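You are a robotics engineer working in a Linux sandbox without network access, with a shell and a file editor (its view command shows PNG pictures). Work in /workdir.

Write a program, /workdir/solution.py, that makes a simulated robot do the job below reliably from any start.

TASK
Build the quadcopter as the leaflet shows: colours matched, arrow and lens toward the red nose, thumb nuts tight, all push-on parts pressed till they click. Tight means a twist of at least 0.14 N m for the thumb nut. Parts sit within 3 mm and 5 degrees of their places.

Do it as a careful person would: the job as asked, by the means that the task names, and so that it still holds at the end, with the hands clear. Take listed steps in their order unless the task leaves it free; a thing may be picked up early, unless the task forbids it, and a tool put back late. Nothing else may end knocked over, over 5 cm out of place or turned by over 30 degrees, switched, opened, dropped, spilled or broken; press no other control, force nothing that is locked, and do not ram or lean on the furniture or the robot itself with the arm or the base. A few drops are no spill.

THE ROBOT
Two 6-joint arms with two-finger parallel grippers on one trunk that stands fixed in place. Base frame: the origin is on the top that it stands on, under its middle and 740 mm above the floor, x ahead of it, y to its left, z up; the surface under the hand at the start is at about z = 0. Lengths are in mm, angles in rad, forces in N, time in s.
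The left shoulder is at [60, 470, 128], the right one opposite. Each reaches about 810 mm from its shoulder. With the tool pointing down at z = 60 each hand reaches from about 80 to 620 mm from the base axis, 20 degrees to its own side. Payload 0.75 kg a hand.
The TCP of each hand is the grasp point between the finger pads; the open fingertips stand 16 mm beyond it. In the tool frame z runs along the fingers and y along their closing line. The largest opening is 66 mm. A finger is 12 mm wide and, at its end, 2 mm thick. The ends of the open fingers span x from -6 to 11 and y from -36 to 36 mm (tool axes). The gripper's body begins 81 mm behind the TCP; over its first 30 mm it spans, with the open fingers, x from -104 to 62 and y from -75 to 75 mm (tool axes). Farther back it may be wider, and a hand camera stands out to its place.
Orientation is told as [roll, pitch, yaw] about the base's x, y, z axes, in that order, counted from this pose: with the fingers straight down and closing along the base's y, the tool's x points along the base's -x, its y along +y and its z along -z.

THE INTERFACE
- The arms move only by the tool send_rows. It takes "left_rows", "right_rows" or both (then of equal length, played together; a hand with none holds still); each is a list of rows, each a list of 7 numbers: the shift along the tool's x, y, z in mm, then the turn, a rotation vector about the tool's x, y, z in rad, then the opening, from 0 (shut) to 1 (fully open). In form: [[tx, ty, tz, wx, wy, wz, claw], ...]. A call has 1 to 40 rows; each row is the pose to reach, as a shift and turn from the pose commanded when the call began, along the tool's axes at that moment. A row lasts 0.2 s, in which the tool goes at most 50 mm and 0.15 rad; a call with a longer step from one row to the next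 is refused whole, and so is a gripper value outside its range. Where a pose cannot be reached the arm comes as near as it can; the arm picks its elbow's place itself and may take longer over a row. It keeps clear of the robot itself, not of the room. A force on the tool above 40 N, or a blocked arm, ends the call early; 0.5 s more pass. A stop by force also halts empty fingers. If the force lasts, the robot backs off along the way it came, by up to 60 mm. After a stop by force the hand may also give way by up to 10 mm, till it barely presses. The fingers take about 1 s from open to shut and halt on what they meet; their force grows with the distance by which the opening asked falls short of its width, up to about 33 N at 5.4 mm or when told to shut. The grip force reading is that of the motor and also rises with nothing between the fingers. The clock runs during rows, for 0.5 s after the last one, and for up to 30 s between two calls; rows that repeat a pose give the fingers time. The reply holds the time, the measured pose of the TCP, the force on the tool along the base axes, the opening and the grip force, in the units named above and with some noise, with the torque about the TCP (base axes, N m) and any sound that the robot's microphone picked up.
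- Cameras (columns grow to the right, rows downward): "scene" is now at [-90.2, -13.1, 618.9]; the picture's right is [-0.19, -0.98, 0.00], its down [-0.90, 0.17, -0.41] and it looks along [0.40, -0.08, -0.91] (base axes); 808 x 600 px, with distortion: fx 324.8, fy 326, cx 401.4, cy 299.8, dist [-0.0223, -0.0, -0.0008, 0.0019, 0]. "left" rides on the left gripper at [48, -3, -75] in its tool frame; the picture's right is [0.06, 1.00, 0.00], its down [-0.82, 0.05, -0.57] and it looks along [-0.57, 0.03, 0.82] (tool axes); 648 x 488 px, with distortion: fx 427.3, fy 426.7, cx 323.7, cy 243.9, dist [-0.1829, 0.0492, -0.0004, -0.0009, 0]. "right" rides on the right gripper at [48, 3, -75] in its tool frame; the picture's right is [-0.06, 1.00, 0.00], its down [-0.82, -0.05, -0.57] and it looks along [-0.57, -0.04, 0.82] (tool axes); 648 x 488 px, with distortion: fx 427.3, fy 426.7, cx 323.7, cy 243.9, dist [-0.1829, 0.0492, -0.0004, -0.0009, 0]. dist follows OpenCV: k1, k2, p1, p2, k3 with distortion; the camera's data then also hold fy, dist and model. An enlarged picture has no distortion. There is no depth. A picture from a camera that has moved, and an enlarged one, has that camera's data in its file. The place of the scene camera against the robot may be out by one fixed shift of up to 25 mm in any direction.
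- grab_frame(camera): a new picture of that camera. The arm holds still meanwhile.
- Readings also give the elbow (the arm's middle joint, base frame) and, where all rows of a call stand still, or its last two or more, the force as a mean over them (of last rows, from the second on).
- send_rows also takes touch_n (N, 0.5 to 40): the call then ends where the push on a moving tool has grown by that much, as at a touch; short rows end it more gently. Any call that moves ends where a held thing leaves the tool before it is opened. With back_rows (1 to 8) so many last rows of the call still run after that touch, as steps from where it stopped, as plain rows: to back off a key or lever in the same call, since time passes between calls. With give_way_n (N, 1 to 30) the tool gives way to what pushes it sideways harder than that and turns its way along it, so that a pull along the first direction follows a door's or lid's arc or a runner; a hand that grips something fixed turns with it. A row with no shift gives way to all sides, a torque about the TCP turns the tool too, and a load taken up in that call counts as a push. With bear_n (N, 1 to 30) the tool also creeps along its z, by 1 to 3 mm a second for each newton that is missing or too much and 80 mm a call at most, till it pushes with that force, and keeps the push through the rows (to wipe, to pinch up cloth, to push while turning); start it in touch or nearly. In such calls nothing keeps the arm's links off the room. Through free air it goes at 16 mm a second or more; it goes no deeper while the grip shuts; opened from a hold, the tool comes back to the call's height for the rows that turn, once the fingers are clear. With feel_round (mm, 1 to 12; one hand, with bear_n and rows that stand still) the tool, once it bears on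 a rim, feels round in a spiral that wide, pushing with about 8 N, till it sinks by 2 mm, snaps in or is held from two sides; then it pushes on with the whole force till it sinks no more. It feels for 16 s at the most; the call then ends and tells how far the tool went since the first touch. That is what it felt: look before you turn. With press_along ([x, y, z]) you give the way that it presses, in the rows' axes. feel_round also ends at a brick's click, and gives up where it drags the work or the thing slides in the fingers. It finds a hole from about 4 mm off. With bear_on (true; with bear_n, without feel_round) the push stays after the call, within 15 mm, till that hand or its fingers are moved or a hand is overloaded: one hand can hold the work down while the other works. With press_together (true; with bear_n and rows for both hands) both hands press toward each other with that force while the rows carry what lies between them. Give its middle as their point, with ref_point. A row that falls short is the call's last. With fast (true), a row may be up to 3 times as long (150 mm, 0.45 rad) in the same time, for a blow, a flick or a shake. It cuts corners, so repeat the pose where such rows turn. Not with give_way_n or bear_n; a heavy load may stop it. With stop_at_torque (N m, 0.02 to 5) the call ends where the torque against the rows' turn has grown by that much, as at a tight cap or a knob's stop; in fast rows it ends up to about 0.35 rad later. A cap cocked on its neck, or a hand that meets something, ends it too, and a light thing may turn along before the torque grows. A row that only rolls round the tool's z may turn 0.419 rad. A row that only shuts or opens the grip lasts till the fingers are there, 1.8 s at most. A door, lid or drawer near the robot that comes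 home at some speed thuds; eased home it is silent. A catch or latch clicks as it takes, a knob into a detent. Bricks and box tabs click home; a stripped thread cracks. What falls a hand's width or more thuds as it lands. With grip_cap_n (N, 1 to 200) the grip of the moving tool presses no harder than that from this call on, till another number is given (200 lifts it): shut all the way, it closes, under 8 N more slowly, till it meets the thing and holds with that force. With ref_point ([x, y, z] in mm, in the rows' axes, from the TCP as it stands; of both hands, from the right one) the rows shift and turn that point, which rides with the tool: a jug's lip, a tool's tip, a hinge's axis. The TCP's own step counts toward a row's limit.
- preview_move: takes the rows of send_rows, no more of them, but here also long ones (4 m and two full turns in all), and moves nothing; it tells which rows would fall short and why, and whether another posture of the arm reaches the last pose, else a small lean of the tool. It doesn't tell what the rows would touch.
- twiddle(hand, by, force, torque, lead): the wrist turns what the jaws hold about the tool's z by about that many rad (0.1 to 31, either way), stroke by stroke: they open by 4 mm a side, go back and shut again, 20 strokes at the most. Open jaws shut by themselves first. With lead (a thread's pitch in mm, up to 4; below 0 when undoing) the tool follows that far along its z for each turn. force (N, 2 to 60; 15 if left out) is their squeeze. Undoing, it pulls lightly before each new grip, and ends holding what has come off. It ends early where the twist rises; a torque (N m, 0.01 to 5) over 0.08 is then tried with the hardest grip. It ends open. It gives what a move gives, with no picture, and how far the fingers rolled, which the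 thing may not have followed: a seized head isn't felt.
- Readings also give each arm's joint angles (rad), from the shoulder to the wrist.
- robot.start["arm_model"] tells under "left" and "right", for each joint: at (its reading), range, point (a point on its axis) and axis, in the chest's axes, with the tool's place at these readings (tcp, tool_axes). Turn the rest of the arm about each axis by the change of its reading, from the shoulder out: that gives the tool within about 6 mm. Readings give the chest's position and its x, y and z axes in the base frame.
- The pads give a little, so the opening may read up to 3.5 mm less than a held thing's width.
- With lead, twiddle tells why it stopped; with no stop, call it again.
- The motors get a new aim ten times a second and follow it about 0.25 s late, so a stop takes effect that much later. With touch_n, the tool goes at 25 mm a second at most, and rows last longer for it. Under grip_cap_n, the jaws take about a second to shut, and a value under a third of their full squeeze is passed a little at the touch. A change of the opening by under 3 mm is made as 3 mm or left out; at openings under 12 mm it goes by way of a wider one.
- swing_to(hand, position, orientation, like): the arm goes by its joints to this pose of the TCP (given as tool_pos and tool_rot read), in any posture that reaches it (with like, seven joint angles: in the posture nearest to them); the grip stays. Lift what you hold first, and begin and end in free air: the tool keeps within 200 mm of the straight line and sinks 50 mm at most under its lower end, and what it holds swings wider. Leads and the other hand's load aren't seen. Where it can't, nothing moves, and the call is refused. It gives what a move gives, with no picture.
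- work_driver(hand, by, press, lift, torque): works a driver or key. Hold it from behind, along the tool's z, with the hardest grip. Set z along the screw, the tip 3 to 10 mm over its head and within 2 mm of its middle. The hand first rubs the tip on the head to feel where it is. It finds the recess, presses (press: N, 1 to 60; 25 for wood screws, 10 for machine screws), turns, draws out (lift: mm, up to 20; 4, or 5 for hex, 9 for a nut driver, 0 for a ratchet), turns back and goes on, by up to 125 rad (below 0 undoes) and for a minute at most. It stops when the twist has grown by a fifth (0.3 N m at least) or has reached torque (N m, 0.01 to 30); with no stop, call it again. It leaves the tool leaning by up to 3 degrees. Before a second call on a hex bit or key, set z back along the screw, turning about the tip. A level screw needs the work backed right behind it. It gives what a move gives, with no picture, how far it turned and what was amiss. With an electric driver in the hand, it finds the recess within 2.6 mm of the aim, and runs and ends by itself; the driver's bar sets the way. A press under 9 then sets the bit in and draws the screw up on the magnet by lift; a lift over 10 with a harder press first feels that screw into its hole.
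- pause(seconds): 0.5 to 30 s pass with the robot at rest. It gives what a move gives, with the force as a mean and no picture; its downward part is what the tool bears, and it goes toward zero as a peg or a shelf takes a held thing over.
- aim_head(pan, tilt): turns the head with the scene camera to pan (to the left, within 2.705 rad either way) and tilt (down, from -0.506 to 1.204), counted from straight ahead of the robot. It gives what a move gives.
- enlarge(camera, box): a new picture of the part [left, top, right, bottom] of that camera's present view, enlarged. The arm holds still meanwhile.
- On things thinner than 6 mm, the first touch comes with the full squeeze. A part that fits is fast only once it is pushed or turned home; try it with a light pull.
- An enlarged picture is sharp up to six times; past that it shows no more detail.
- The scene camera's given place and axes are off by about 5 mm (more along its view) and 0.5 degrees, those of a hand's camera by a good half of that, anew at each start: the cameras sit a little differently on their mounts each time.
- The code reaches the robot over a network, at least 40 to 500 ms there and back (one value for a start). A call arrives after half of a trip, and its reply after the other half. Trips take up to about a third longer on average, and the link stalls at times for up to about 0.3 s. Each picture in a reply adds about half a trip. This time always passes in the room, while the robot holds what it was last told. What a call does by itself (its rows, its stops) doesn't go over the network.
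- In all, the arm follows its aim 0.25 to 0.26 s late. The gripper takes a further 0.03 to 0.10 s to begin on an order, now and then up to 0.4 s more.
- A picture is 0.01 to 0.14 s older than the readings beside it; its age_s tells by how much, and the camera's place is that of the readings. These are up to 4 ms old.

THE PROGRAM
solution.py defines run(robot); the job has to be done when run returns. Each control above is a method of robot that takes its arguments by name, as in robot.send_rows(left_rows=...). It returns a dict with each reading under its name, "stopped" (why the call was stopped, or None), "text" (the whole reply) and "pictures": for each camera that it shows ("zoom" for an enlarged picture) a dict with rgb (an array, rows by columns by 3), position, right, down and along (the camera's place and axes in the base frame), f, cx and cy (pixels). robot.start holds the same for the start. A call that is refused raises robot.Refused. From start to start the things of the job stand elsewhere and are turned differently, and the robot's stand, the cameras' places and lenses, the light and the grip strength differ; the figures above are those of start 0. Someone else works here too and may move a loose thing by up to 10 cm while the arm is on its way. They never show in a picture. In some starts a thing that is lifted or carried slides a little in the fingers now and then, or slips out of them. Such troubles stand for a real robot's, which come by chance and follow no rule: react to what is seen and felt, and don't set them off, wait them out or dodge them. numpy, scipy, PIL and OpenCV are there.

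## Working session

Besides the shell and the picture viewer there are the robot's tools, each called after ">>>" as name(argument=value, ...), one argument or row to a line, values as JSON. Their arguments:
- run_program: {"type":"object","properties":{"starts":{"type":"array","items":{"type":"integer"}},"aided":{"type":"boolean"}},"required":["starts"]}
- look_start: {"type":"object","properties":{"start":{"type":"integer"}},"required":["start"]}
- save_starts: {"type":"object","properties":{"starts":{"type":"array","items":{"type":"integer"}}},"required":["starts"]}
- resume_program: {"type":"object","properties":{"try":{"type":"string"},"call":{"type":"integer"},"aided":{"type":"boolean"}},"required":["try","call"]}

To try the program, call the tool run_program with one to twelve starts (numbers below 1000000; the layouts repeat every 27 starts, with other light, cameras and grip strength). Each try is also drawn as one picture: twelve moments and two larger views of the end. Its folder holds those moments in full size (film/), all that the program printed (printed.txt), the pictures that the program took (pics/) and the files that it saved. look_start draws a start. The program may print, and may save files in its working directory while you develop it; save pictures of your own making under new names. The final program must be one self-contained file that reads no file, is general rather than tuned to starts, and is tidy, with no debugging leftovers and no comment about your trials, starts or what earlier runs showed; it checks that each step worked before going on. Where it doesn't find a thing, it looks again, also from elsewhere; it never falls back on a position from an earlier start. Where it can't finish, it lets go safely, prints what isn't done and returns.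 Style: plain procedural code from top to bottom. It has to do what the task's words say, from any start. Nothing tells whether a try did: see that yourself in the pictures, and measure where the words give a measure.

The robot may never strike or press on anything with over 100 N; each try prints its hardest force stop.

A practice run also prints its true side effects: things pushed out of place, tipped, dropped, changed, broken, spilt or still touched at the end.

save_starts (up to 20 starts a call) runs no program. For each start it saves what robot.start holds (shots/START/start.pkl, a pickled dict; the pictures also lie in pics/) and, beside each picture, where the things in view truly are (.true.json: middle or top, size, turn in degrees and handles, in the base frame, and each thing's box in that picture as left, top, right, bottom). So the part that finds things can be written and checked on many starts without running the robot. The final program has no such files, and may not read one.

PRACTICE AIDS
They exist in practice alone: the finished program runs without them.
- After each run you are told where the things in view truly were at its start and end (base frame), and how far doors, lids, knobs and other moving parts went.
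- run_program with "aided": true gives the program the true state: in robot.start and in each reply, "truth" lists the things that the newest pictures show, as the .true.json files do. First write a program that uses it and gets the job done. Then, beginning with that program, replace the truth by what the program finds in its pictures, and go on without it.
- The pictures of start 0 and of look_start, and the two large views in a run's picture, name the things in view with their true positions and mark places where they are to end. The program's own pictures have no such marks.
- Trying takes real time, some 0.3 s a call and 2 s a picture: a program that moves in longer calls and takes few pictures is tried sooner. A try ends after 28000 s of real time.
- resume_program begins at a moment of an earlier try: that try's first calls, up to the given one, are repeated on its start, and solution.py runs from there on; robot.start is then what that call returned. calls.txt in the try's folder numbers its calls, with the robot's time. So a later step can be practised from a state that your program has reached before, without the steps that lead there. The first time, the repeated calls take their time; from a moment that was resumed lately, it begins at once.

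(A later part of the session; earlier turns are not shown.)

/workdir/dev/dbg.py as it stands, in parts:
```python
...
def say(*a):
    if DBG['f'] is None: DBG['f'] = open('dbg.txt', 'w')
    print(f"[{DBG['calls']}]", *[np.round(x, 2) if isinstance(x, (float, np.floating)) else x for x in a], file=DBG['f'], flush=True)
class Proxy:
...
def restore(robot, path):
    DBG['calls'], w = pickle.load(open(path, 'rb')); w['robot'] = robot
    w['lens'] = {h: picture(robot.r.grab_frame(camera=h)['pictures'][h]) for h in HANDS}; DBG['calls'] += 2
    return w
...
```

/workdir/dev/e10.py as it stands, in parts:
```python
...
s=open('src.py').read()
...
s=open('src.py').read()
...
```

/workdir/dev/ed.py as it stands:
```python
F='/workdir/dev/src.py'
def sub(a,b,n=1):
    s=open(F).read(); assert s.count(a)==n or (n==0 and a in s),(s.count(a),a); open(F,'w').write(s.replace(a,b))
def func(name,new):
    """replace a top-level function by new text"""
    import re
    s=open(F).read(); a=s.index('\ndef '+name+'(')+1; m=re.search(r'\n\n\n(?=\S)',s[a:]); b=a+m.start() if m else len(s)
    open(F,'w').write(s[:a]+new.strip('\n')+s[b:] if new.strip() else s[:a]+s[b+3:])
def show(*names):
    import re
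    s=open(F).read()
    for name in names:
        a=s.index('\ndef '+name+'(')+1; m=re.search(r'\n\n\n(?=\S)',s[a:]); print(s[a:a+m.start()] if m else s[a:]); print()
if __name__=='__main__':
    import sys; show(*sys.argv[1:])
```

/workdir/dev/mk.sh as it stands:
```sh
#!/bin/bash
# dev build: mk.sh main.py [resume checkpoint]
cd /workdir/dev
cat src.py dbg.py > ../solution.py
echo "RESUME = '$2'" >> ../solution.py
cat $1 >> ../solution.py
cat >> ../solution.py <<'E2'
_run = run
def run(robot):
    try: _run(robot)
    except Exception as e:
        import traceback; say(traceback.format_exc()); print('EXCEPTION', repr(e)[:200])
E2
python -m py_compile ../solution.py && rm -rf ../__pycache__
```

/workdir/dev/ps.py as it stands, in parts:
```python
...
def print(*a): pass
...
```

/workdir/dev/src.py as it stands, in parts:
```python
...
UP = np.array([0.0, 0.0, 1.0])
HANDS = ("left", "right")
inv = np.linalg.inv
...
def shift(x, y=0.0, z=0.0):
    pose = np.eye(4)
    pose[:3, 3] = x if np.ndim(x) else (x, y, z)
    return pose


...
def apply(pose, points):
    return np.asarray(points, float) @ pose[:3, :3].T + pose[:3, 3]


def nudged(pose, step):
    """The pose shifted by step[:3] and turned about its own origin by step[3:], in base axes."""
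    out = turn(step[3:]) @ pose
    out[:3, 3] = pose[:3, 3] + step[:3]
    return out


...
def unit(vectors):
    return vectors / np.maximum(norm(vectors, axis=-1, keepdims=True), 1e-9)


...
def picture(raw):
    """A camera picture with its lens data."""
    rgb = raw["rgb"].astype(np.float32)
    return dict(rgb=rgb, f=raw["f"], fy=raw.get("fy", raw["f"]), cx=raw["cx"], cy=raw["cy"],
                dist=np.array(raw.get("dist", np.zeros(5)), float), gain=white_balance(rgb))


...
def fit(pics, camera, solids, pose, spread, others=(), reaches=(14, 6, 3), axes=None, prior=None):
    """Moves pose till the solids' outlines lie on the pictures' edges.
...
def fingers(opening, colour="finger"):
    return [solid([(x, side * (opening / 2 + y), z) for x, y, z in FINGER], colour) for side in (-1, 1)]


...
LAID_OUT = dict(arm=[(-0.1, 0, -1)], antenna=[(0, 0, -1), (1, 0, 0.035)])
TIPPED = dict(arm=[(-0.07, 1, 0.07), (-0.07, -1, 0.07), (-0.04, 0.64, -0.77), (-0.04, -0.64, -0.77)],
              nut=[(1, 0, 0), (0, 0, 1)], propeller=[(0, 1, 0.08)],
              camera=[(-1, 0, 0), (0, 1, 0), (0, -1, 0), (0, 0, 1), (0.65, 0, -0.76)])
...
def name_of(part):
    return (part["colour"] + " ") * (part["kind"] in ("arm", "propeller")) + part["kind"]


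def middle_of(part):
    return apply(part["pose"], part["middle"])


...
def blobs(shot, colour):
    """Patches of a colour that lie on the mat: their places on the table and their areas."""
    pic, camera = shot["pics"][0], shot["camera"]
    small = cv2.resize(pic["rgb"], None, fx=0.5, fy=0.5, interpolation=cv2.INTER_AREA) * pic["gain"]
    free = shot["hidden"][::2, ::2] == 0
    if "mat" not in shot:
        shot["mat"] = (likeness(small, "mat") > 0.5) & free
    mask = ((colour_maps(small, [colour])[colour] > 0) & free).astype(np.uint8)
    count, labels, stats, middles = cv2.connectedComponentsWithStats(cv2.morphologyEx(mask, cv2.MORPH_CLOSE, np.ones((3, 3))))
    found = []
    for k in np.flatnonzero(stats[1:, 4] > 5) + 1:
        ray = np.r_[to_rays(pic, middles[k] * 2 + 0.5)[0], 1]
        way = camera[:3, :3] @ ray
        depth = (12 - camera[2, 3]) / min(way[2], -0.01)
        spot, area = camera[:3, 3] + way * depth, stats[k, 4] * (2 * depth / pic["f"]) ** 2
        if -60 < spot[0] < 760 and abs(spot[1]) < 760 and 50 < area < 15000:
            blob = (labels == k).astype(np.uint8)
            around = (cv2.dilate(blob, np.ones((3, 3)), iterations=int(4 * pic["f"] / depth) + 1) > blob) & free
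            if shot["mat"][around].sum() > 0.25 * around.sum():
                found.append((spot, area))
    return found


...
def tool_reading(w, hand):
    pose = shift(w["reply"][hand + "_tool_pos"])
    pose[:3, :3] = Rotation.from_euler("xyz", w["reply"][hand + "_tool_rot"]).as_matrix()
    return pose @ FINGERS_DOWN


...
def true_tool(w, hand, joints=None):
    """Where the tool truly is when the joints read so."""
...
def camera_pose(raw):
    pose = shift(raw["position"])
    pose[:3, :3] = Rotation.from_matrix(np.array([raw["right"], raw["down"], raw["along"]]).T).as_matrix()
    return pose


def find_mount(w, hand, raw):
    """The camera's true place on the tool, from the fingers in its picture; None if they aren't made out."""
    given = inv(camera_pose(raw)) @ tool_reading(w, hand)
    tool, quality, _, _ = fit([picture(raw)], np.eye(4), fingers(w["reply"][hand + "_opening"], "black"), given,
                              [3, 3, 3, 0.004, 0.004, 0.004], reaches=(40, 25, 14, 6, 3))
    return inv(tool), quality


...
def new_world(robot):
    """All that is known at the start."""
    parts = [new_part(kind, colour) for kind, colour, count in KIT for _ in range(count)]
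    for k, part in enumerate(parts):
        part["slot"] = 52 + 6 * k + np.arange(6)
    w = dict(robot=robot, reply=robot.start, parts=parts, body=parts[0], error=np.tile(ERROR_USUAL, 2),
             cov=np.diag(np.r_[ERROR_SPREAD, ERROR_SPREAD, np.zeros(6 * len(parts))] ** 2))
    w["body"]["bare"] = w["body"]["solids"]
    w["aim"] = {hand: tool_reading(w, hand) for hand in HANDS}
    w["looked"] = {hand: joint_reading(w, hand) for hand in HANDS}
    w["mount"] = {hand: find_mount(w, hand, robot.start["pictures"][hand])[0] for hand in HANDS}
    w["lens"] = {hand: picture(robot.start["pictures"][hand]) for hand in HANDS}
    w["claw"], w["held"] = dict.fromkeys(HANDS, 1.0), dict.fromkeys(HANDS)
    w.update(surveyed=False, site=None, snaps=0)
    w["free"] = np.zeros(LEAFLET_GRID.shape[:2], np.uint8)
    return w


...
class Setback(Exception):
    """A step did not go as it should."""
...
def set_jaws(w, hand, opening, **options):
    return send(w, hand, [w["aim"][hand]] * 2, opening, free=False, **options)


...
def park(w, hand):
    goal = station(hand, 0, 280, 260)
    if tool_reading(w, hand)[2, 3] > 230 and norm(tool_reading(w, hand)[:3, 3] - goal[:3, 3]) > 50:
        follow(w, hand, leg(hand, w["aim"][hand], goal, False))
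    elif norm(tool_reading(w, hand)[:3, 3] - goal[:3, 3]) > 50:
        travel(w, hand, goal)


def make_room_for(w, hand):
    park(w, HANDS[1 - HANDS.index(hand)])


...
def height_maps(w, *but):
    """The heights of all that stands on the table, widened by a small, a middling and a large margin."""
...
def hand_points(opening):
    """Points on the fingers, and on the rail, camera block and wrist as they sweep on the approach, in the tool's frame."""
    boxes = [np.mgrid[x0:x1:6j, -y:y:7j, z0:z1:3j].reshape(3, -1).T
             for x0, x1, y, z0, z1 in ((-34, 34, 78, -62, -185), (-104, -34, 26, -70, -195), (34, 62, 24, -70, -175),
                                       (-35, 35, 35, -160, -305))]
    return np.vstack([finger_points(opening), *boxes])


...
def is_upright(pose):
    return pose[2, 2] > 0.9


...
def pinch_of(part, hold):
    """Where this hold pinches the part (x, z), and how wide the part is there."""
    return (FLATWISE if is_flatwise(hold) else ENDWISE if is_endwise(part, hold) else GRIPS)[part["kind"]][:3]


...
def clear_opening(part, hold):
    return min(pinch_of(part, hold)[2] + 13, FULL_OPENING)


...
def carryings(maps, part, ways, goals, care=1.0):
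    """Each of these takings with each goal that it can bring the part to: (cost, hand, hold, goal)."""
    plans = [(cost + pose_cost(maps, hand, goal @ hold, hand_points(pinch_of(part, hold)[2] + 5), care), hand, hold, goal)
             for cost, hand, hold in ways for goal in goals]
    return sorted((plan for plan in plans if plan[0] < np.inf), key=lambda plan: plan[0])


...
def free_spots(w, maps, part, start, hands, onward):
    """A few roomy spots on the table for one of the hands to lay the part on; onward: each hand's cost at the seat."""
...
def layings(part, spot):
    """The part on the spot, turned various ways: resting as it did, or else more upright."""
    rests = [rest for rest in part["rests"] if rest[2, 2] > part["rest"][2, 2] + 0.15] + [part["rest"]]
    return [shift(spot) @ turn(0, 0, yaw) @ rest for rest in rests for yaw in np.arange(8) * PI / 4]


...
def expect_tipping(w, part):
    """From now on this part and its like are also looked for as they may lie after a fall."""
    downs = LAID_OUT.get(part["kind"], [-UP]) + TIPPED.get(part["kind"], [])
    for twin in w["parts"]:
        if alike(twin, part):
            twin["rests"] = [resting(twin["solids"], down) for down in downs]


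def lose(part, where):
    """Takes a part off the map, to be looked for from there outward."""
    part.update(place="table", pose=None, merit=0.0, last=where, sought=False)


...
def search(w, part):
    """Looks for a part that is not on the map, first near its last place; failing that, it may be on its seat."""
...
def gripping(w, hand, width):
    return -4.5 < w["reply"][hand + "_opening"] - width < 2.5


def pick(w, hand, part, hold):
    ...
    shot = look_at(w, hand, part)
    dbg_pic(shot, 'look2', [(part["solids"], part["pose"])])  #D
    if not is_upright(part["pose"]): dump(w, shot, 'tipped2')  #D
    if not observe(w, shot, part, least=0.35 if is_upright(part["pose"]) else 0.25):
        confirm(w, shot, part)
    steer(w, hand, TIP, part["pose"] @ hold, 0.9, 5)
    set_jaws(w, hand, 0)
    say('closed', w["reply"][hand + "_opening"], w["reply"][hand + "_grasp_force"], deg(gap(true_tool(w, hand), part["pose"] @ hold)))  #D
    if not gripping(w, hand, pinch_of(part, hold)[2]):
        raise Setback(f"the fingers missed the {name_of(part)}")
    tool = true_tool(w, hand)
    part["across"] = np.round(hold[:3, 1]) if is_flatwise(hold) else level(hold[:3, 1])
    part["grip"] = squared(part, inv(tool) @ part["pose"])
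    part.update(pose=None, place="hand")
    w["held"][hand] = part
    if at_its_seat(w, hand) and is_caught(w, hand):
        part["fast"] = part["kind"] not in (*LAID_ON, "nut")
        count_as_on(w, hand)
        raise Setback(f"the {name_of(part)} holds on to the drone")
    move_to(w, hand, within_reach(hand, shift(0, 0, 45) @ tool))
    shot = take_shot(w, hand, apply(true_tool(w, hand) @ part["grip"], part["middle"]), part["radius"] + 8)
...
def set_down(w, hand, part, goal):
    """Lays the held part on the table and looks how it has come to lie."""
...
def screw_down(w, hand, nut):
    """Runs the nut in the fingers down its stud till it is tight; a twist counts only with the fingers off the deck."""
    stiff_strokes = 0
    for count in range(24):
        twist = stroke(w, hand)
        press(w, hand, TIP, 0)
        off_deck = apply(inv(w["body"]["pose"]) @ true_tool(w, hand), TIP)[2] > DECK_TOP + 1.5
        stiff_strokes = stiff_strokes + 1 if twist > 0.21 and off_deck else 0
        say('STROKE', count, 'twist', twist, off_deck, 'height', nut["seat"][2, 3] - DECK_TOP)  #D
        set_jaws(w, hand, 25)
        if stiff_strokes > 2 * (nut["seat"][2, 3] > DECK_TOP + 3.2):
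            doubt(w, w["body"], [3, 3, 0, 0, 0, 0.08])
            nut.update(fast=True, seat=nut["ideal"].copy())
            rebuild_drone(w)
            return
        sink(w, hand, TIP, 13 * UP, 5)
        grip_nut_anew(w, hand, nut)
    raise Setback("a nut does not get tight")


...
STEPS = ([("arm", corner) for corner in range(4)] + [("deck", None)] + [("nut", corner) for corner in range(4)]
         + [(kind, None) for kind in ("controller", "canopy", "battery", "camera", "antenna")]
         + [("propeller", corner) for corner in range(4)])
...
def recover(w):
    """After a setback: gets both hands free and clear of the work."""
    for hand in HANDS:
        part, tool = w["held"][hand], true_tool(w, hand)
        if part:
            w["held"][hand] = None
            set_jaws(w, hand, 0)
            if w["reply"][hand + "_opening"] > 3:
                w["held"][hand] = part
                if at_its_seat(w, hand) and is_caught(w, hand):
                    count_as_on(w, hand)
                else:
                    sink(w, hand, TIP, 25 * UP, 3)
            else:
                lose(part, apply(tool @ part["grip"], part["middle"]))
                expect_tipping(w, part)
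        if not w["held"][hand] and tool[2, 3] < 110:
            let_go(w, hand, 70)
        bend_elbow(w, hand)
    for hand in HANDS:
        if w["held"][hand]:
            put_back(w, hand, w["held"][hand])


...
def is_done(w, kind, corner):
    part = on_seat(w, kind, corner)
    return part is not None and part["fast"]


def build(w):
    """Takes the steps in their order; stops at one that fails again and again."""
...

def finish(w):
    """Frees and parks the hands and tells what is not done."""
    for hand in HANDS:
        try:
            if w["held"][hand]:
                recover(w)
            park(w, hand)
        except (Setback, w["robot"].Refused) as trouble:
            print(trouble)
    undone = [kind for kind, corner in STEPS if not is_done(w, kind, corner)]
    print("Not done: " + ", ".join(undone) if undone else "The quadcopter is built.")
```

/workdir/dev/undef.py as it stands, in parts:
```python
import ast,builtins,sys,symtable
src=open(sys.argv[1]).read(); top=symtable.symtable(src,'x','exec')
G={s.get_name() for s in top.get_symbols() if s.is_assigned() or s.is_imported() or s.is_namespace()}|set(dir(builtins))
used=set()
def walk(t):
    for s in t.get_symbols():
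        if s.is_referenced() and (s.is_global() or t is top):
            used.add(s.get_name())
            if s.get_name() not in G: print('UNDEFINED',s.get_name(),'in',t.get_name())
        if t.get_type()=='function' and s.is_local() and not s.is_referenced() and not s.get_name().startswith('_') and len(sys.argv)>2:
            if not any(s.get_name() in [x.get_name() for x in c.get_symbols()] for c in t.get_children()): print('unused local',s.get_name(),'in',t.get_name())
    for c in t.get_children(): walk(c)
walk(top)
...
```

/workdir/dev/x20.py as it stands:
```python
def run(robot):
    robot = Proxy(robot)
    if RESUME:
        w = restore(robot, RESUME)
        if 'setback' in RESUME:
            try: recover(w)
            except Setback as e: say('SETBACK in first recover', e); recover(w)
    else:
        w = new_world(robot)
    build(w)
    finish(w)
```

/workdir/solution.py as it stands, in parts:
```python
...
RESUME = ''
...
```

```bash
cd /workdir/dev && grep -h "SETBACK" /workdir/runs/05[246]_start*/dbg.txt | sed -E 's/^\[[0-9]+\] SETBACK [a-z]+ (None|[0-9]) //; s/(orange|purple) //' | sort | uniq -c | sort -rn | head -30; cp src.py old/src061.py; cat > e.py <<'E'
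from ed import *
sub('''TIPPED = dict(arm=[(-0.07, 1, 0.07), (-0.07, -1, 0.07), (-0.04, 0.64, -0.77), (-0.04, -0.64, -0.77)],
''','''TIPPED = dict(arm=[(x, side * y, z) for x, y, z in ((-0.07, 1, 0.07), (-0.04, 0.64, -0.77), (-0.25, 0.56, 0.79))
                   for side in (1, -1)],
''')
sub('''    if not gripping(w, hand, pinch_of(part, hold)[2]):
        raise Setback''','''    if not gripping(w, hand, pinch_of(part, hold)[2]):
        set_jaws(w, hand, clear_opening(part, hold))
        if not is_upright(part["pose"]):
            lose(part, middle_of(part))
        raise Setback''')
func('put_back','''def aslant(part, goal, share):
    """The goal for a held part, turned by a share of the hand's lean, with the part and the fingers above the table."""
    hold = inv(part["grip"])
    along = (goal @ hold)[:3, 2]
    pose = nudged(goal, np.r_[0, 0, 0, share * np.arccos(-along[2]) * unit(np.cross(UP, along))])
    lowest = [apply(pose, s["points"])[:, 2].min() for s in part["solids"]]
    return shift(0, 0, -min(*lowest, apply(pose @ hold, hand_points(clear_opening(part, hold)))[:, 2].min() - 1)) @ pose


def put_back(w, hand, part):
    """Lays a held part on a free spot; aslant, if it has tipped too far in the fingers to come down as it lay."""
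    if part is w["body"]:
        goals = [w["site"]]
    else:
        if w["body"]["pose"] is None:
            search(w, w["body"])
        tool = true_tool(w, hand)
        goals = [goal for spot in free_spots(w, height_maps(w), part, tool[:3, 3], [hand], dict.fromkeys(HANDS, 0))
                 for goal in layings(part, spot)]
    for share in (0, 0.3, 0.6, 1):
        plans = carryings(height_maps(w), part, [(0, hand, inv(part["grip"]))], [aslant(part, goal, share) for goal in goals])
        if plans:
            make_room_for(w, hand)
            set_down(w, hand, part, plans[0][3])
            return
    raise Setback(f"no place is found to lay down the {name_of(part)}")
''')
func('finish','''def finish(w):
    """Frees and parks the hands and tells what is not done."""
    for action in (recover, lambda w: park(w, "left"), lambda w: park(w, "right")):
        try:
            action(w)
        except (Setback, w["robot"].Refused) as trouble:
            print(trouble)
    undone = [kind for kind, corner in STEPS if not is_done(w, kind, corner)]
    print("Not done: " + ", ".join(undone) if undone else "The quadcopter is built.")
''')
E
python e.py; python undef.py src.py; ls /workdir/runs/060_start11/ck* /workdir/runs/060_start21/ck* | tail -40; cat x28.py
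```

```text
      9 the nut is not where it was
      8 the antenna is not to be seen on the table
      8 no way is found to move the nut
      5 the arm lies otherwise than it did
      4 the battery is not where it was
      4 the arm slipped out of the fingers
      3 the fingers missed the arm
      3 the arm is not where it was
      3 the arm does not sit right
      2 the propeller is not where it was
      2 the drone is not where it was
      2 the antenna lies otherwise than it did
      1 the nut does not sit right
      1 the deck is not to be seen on the table
      1 the deck does not sit right
      1 the controller is not where it was
      1 the canopy does not sit right
      1 the antenna slipped out of the fingers
      1 the antenna is not where it was
UNDEFINED say in observe
UNDEFINED deg in observe
UNDEFINED say in best_match
UNDEFINED dbg_reply in send
UNDEFINED note in steer
UNDEFINED say in bend_elbow
UNDEFINED dbg_pic in look_out
UNDEFINED say in survey
UNDEFINED checkpoint in survey
UNDEFINED dump in confirm
UNDEFINED say in fit_grip
UNDEFINED deg in fit_grip
UNDEFINED dump in fit_grip
UNDEFINED dbg_pic in pick
UNDEFINED dump in pick
UNDEFINED say in pick
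UNDEFINED deg in pick
UNDEFINED dbg_pic in set_down
UNDEFINED say in carry
UNDEFINED dump in watch_drone
UNDEFINED say in sight_seat
UNDEFINED deg in sight_seat
UNDEFINED dbg_pic in sight_seat
UNDEFINED say in line_up
UNDEFINED deg in line_up
UNDEFINED say in lower
UNDEFINED say in is_caught
UNDEFINED deg in is_caught
UNDEFINED dump in is_caught
UNDEFINED say in slide_on
UNDEFINED say in push_home
UNDEFINED dbg_pic in check_seat
UNDEFINED dump in check_seat
UNDEFINED say in check_seat
UNDEFINED deg in check_seat
UNDEFINED dbg_pic in grip_nut_anew
UNDEFINED say in grip_nut_anew
UNDEFINED say in twist_on
UNDEFINED say in screw_down
UNDEFINED say in prepare_site
UNDEFINED say in fetch
UNDEFINED say in build
UNDEFINED checkpoint in build
/workdir/runs/060_start11/ck0030_survey.pkl
/workdir/runs/060_start11/ck0135_setback.pkl
/workdir/runs/060_start11/ck0194_arm0.pkl
/workdir/runs/060_start11/ck0212_setback.pkl
/workdir/runs/060_start11/ck0289_arm1.pkl
/workdir/runs/060_start11/ck0311_setback.pkl
/workdir/runs/060_start11/ck0398_setback.pkl
/workdir/runs/060_start11/ck0400_setback.pkl
/workdir/runs/060_start11/ck0402_setback.pkl
/workdir/runs/060_start11/ck0404_setback.pkl
/workdir/runs/060_start11/ck0406_setback.pkl
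/workdir/runs/060_start11/ck0408_setback.pkl
/workdir/runs/060_start11/ck0410_setback.pkl
/workdir/runs/060_start11/ck0412_setback.pkl
/workdir/runs/060_start21/ck0029_survey.pkl
/workdir/runs/060_start21/ck0062_setback.pkl
/workdir/runs/060_start21/ck0138_setback.pkl
/workdir/runs/060_start21/ck0193_arm0.pkl
/workdir/runs/060_start21/ck0216_setback.pkl
/workdir/runs/060_start21/ck0270_arm1.pkl
/workdir/runs/060_start21/ck0293_setback.pkl
/workdir/runs/060_start21/ck0345_setback.pkl
/workdir/runs/060_start21/ck0356_setback.pkl
/workdir/runs/060_start21/ck0376_setback.pkl
/workdir/runs/060_start21/ck0379_setback.pkl
/workdir/runs/060_start21/ck0385_setback.pkl
/workdir/runs/060_start21/ck0400_setback.pkl
/workdir/runs/060_start21/ck0407_setback.pkl
/workdir/runs/060_start21/ck0425_setback.pkl
_pick = pick
DROP = dict(left=0, flat=False)
def pick(w, hand, part, hold):
    _pick(w, hand, part, hold)
    rng = DROP['rng']
    if is_flatwise(hold): DROP['flat'] = False
    if part['kind'] in DROP['kinds'] and DROP['left'] > 0 and rng.uniform() < 0.8:
        DROP['left'] -= 1; DROP['flat'] = rng.uniform() < 0.3
        if rng.uniform() < 0.6:
            up = lifted(hand, w['aim'][hand]); follow(w, hand, leg(hand, w['aim'][hand], up, True))
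            to = in_the_clear(hand, shift(*rng.uniform(-60, 60, 2)) @ up)
            w['held'][hand] = None
            follow(w, hand, leg(hand, w['aim'][hand], attainable(hand, within_reach(hand, to), up), False)[:3], w['reply'][hand + '_opening'] + 8); w['held'][hand] = part
        set_jaws(w, hand, w['reply'][hand + '_opening'] + 8)
        say('##### DROPPED', name_of(part), apply(true_tool(w, hand) @ part['grip'], part['middle']))
        raise Setback('dropped on purpose')
_turning_holds = turning_holds
def turning_holds(part, pose, loose):
    return [(c - 60 * (DROP['flat'] and is_flatwise(h)), h) for c, h in _turning_holds(part, pose, loose)]
_checkpoint = checkpoint
def checkpoint(w, tag):
    _checkpoint(w, tag)
    if tag != 'setback': DROP['left'] = 1
def run(robot):
    robot = Proxy(robot); w = new_world(robot)
    DROP.update(rng=np.random.default_rng(int(abs(robot.start['left_tool_pos'][0] * 10)) + 1), kinds=('arm', 'deck'))
    global is_done
    _is_done = is_done
    is_done = lambda w, kind, corner: kind not in ('arm', 'deck') or _is_done(w, kind, corner)
    build(w); finish(w)
```

```bash
cd /workdir/dev && cat > e.py <<'E'
from ed import *
func('finish','''def finish(w):
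    """Frees and parks the hands and tells what is not done."""
    try:
        recover(w)
        for hand in HANDS:
            park(w, hand)
    except (Setback, w["robot"].Refused) as trouble:
        print(trouble)
    undone = [kind for kind, corner in STEPS if not is_done(w, kind, corner)]
    print("Not done: " + ", ".join(undone) if undone else "The quadcopter is built.")
''')
E
python e.py; cat > x29.py <<'E'
def run(robot):
    robot = Proxy(robot)
    w = restore(robot, RESUME)
    for p in w['parts']:
        if len(p['rests']) > 2: expect_tipping(w, p)
    if 'setback' in RESUME:
        try: recover(w)
        except Setback as e: say('SETBACK in first recover', e); recover(w)
    global is_done
    _is_done = is_done
    is_done = lambda w, kind, corner: kind not in ('arm',) or (corner == 3) or _is_done(w, kind, corner)
    build(w); finish(w)
E
./mk.sh x29.py /workdir/runs/060_start11/ck0398_setback.pkl
```

```text
  File "../solution.py", line 2317
    print("Not done: " + ", ".join(undone) if undone else "The quadcopter is built.")import pickle, time, os
                                                                                     ^^^^^^
SyntaxError: invalid syntax
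```

>>> resume_program(
  try="060_start11",
  call=398,
)

```text
start 11: the program crashed; ended at 711 s after 0 calls; force stops 0; side effects: qc arm2 is still touched; picture: runs/061_start11/film.png
truly, at the start (base frame, mm): drone body middle [330.0, 53.0, 15.0], turned -8.0 degrees; motor arm middle [252.0, 207.0, 19.0], turned 61.0 degrees; motor arm middle [261.0, 336.0, 19.0], turned 89.0 degrees; motor arm middle [321.0, 246.0, 19.0], turned 88.0 degrees; motor arm middle [308.0, 373.0, 19.0], turned 93.0 degrees; top deck middle [489.0, 295.0, 7.0], turned 94.0 degrees; flight controller middle [415.0, -397.0, 7.0], turned 18.0 degrees; canopy middle [326.0, -61.0, 12.0], turned -101.0 degrees; battery pack middle [408.0, -108.0, 13.0], turned -49.0 degrees; drone camera middle [217.0, -98.0, 11.0], turned -17.0 degrees; propeller middle [288.0, -185.0, 9.0], turned 176.0 degrees; propeller middle [405.0, -287.0, 9.0], turned 45.0 degrees; propeller middle [547.0, -335.0, 9.0], turned -55.0 degrees; propeller middle [491.0, -454.0, 9.0], turned 61.0 degrees; thumb nut middle [40.0, -250.0, 7.0], turned 123.0 degrees; thumb nut middle [305.0, -235.0, 7.0], turned -11.0 degrees
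truly, at the end (base frame, mm): drone body middle [254.0, 19.0, 15.0], turned 91.0 degrees; motor arm middle [243.0, 176.0, 12.0], turned 40.0 degrees; motor arm middle [235.0, -37.0, 80.0], turned -134.0 degrees; motor arm middle [179.0, 74.0, 22.0], turned 136.0 degrees; motor arm middle [294.0, 77.0, 22.0], turned 45.0 degrees; top deck middle [489.0, 295.0, 7.0], turned 94.0 degrees; flight controller middle [415.0, -397.0, 7.0], turned 18.0 degrees; canopy middle [154.0, -176.0, 12.0], turned -179.0 degrees; battery pack middle [408.0, -108.0, 13.0], turned -49.0 degrees; drone camera middle [217.0, -98.0, 11.0], turned -17.0 degrees; propeller middle [288.0, -185.0, 9.0], turned 176.0 degrees; propeller middle [405.0, -287.0, 9.0], turned 45.0 degrees; propeller middle [547.0, -335.0, 9.0], turned -55.0 degrees; propeller middle [491.0, -454.0, 9.0], turned 61.0 degrees; thumb nut middle [40.0, -250.0, 7.0], turned 123.0 degrees; quadcopter leaflet middle [630.0, -7.0, 133.0], turned -93.0 degrees
Traceback (most recent call last):
  File "solution.py", line 2317
    print("Not done: " + ", ".join(undone) if undone else "The quadcopter is built.")import pickle, time, os
                                                                                     ^^^^^^
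SyntaxError: invalid syntax
```

```bash
cd /workdir/dev && sed -i 's#^cat src.py dbg.py > ../solution.py#(cat src.py; echo; cat dbg.py) > ../solution.py#' mk.sh && ./mk.sh x29.py /workdir/runs/060_start11/ck0398_setback.pkl && echo ok
```

```text
ok
```

>>> resume_program(
  try="060_start11",
  call=398,
)

```text
start 11: the program ran to its end; ended at 813 s after 64 calls; force stops 0; side effects: none; picture: runs/062_start11/film.png
truly, at the start (base frame, mm): drone body middle [330.0, 53.0, 15.0], turned -8.0 degrees; motor arm middle [252.0, 207.0, 19.0], turned 61.0 degrees; motor arm middle [261.0, 336.0, 19.0], turned 89.0 degrees; motor arm middle [321.0, 246.0, 19.0], turned 88.0 degrees; motor arm middle [308.0, 373.0, 19.0], turned 93.0 degrees; top deck middle [489.0, 295.0, 7.0], turned 94.0 degrees; flight controller middle [415.0, -397.0, 7.0], turned 18.0 degrees; canopy middle [326.0, -61.0, 12.0], turned -101.0 degrees; battery pack middle [408.0, -108.0, 13.0], turned -49.0 degrees; drone camera middle [217.0, -98.0, 11.0], turned -17.0 degrees; propeller middle [288.0, -185.0, 9.0], turned 176.0 degrees; propeller middle [405.0, -287.0, 9.0], turned 45.0 degrees; propeller middle [547.0, -335.0, 9.0], turned -55.0 degrees; propeller middle [491.0, -454.0, 9.0], turned 61.0 degrees; thumb nut middle [40.0, -250.0, 7.0], turned 123.0 degrees; thumb nut middle [305.0, -235.0, 7.0], turned -11.0 degrees
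truly, at the end (base frame, mm): drone body middle [254.0, 19.0, 15.0], turned 91.0 degrees; motor arm middle [243.0, 176.0, 12.0], turned 40.0 degrees; motor arm middle [181.0, -39.0, 22.0], turned -134.0 degrees; motor arm middle [179.0, 75.0, 22.0], turned 136.0 degrees; motor arm middle [294.0, 77.0, 22.0], turned 45.0 degrees; top deck middle [489.0, 295.0, 7.0], turned 94.0 degrees; flight controller middle [415.0, -397.0, 7.0], turned 18.0 degrees; canopy middle [154.0, -176.0, 12.0], turned -179.0 degrees; battery pack middle [408.0, -108.0, 13.0], turned -49.0 degrees; drone camera middle [217.0, -98.0, 11.0], turned -17.0 degrees; propeller middle [288.0, -185.0, 9.0], turned 176.0 degrees; propeller middle [405.0, -287.0, 9.0], turned 45.0 degrees; propeller middle [547.0, -335.0, 9.0], turned -55.0 degrees; propeller middle [491.0, -454.0, 9.0], turned 61.0 degrees; thumb nut middle [40.0, -250.0, 7.0], turned 123.0 degrees
The quadcopter is built.
```

```bash
cd /workdir/dev && ./mk.sh x29.py /workdir/runs/060_start21/ck0345_setback.pkl && sed -i "s/^    if 'setback' in RESUME:/    for p in w['parts']:\n        if p['kind'] == 'arm' and p['colour'] == 'purple' and p['place'] == 'table' and not is_upright(p['pose']): lose(p, middle_of(p))\n&/" ../solution.py && tail -25 ../solution.py | head -12
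```

```text
    s = dict(shot, pics=[dict(p, rgb=p['rgb'].astype(np.uint8)) for p in shot['pics']])
    pickle.dump((s, {k: v for k, v in w.items() if k not in ('robot', 'lens', 'reply')}), open(f"s{DBG['calls']:04d}_{tag}.pkl", 'wb'))
def truth_near(p, kind, r=70):
    names = dict(arm='motor arm', nut='thumb nut', camera='drone camera', deck='top deck', controller='flight controller', battery='battery pack')
    return [(t['centre'], 'tilt', t.get('tilt')) for t in DBG.get('truth', []) if t['name'] == names.get(kind, kind) and norm(np.array(t['centre'])[:2] - p[:2]) < r]
RESUME = '/workdir/runs/060_start21/ck0345_setback.pkl'
def run(robot):
    robot = Proxy(robot)
    w = restore(robot, RESUME)
    for p in w['parts']:
        if len(p['rests']) > 2: expect_tipping(w, p)
    for p in w['parts']:
```

>>> resume_program(
  try="060_start21",
  call=345,
)

```text
start 21: the program ran to its end; ended at 815 s after 122 calls; force stops 0; side effects: none; picture: runs/063_start21/film.png
truly, at the start (base frame, mm): drone body middle [231.0, 57.0, 15.0], turned -65.0 degrees; motor arm middle [75.0, 118.0, 19.0], turned 127.0 degrees; motor arm middle [170.0, 308.0, 19.0], turned 105.0 degrees; motor arm middle [336.0, 226.0, 19.0], turned 92.0 degrees; motor arm middle [302.0, 370.0, 19.0], turned 108.0 degrees; top deck middle [450.0, 440.0, 7.0], turned 44.0 degrees; flight controller middle [237.0, -144.0, 7.0], turned -104.0 degrees; canopy middle [53.0, -271.0, 12.0], turned -38.0 degrees; battery pack middle [277.0, -397.0, 13.0], turned -110.0 degrees; drone camera middle [271.0, -227.0, 11.0], turned 156.0 degrees; propeller middle [535.0, -323.0, 9.0], turned 104.0 degrees; propeller middle [375.0, -48.0, 9.0], turned 47.0 degrees; propeller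 middle [367.0, 81.0, 9.0], turned 130.0 degrees; propeller middle [435.0, -459.0, 9.0], turned 64.0 degrees; thumb nut middle [301.0, -311.0, 7.0], turned -3.0 degrees; thumb nut middle [340.0, -260.0, 7.0], turned -66.0 degrees
truly, at the end (base frame, mm): drone body middle [218.0, -45.0, 15.0], turned -14.0 degrees; motor arm middle [292.0, 12.0, 22.0], turned 28.0 degrees; motor arm middle [264.0, -97.0, 22.0], turned -58.0 degrees; motor arm middle [289.0, 181.0, 12.0], turned 5.0 degrees; motor arm middle [181.0, 41.0, 22.0], turned 120.0 degrees; top deck middle [450.0, 440.0, 7.0], turned 44.0 degrees; flight controller middle [114.0, -177.0, 7.0], turned 90.0 degrees; canopy middle [53.0, -271.0, 12.0], turned -38.0 degrees; battery pack middle [277.0, -397.0, 13.0], turned -110.0 degrees; drone camera middle [271.0, -227.0, 11.0], turned 156.0 degrees; propeller middle [535.0, -323.0, 9.0], turned 104.0 degrees; propeller middle [374.0, 69.0, 9.0], turned 122.0 degrees; propeller middle [435.0, -459.0, 9.0], turned 64.0 degrees; thumb nut middle [178.0, -212.0, 7.0], turned 40.0 degrees; thumb nut middle [301.0, -311.0, 7.0], turned -3.0 degrees; thumb nut middle [340.0, -260.0, 7.0], turned -66.0 degrees
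arm: the purple arm lies otherwise than it did
The quadcopter is built.
```

```bash
cd /workdir/dev && cat > e.py <<'E'
from ed import *
func('find_mount','''def find_mount(w, hand, raw):
    """The camera's true place on the tool, from the fingers in its picture."""
    given = inv(camera_pose(raw)) @ tool_reading(w, hand)
    return inv(fit([picture(raw)], np.eye(4), fingers(w["reply"][hand + "_opening"], "black"), given,
                   [3, 3, 3, 0.004, 0.004, 0.004], reaches=(40, 25, 14, 6, 3))[0])
''')
sub('find_mount(w, hand, robot.start["pictures"][hand])[0] for','find_mount(w, hand, robot.start["pictures"][hand]) for')
sub("    for count in range(24):\n        twist = stroke","    for _ in range(24):\n        twist = stroke")
sub("say('STROKE', count, 'twist'","say('STROKE', _, 'twist'")
sub("count, labels, stats, middles = cv2","_, labels, stats, middles = cv2")
E
python e.py
cat > final.sh <<'E'
#!/bin/bash
cd /workdir/dev
python - <<'P'
text = "".join(l for l in open("src.py") if not l.rstrip().endswith("#D")).rstrip("\n")
text += '''


def run(robot):
    w = new_world(robot)
    build(w)
    finish(w)
'''
open("../solution.py", "w").write(text)
P
python -m py_compile ../solution.py && rm -rf ../__pycache__ && python undef.py ../solution.py 1
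E
chmod +x final.sh; ./final.sh; wc ../solution.py; awk 'length > 130' ../solution.py | wc -l; grep -n "#D\|say(\|note(\|dump(" ../solution.py; cp ../solution.py old/final061.py; ./mk.sh x20.py
```

```text
unused local face in solid
unused local .0 in genexpr
unused local bevel in block
unused local low in block
unused local high in block
unused local signs in block
unused local x in lathe
unused local y in lathe
unused local angles in lathe
unused local z0 in slab
unused local z1 in slab
unused local .0 in genexpr
unused local .0 in genexpr
unused local .0 in genexpr
unused local y in rounded
unused local corner in rounded
unused local opening in fingers
unused local colour in fingers
unused local side in fingers
unused local corner in body_shape
unused local .0 in genexpr
unused local plain in colour_maps
unused local known in scan
unused local .0 in genexpr
unused local spot in all_turns
unused local spot in sightings
unused local anchor in sightings
unused local .0 in genexpr
unused local but in lying
unused local .0 in genexpr
unused local pose in in_the_way
unused local .0 in genexpr
unused local .0 in genexpr
unused local .0 in genexpr
unused local .0 in genexpr
unused local .0 in genexpr
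unused local .0 in genexpr
unused local .0 in genexpr
unused local straight in leg
unused local first in leg
unused local last in leg
unused local step in leg
unused local start in press
unused local .0 in genexpr
unused local .0 in genexpr
unused local .0 in genexpr
unused local maps in carryings
unused local part in carryings
unused local goals in carryings
unused local care in carryings
unused local .0 in genexpr
unused local hands in least_cost
unused local seat in seats
unused local .0 in genexpr
unused local .0 in genexpr
unused local .0 in genexpr
unused local onward in free_spots
unused local spot in layings
unused local w in lookouts
unused local scatter in lookouts
unused local part in shunt_plans
unused local .0 in genexpr
unused local but in fitted
unused local .0 in genexpr
unused local .0 in genexpr
unused local .0 in genexpr
unused local pivot in watch_drone
unused local .0 in genexpr
unused local height in hover_over
unused local maps in hover_over
unused local points in hover_over
unused local start in roll
unused local .0 in genexpr
unused local cost in fetch
unused local .0 in genexpr
unused local share in put_back
unused globals ['run']
  2277  14891 111556 ../solution.py
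3
```

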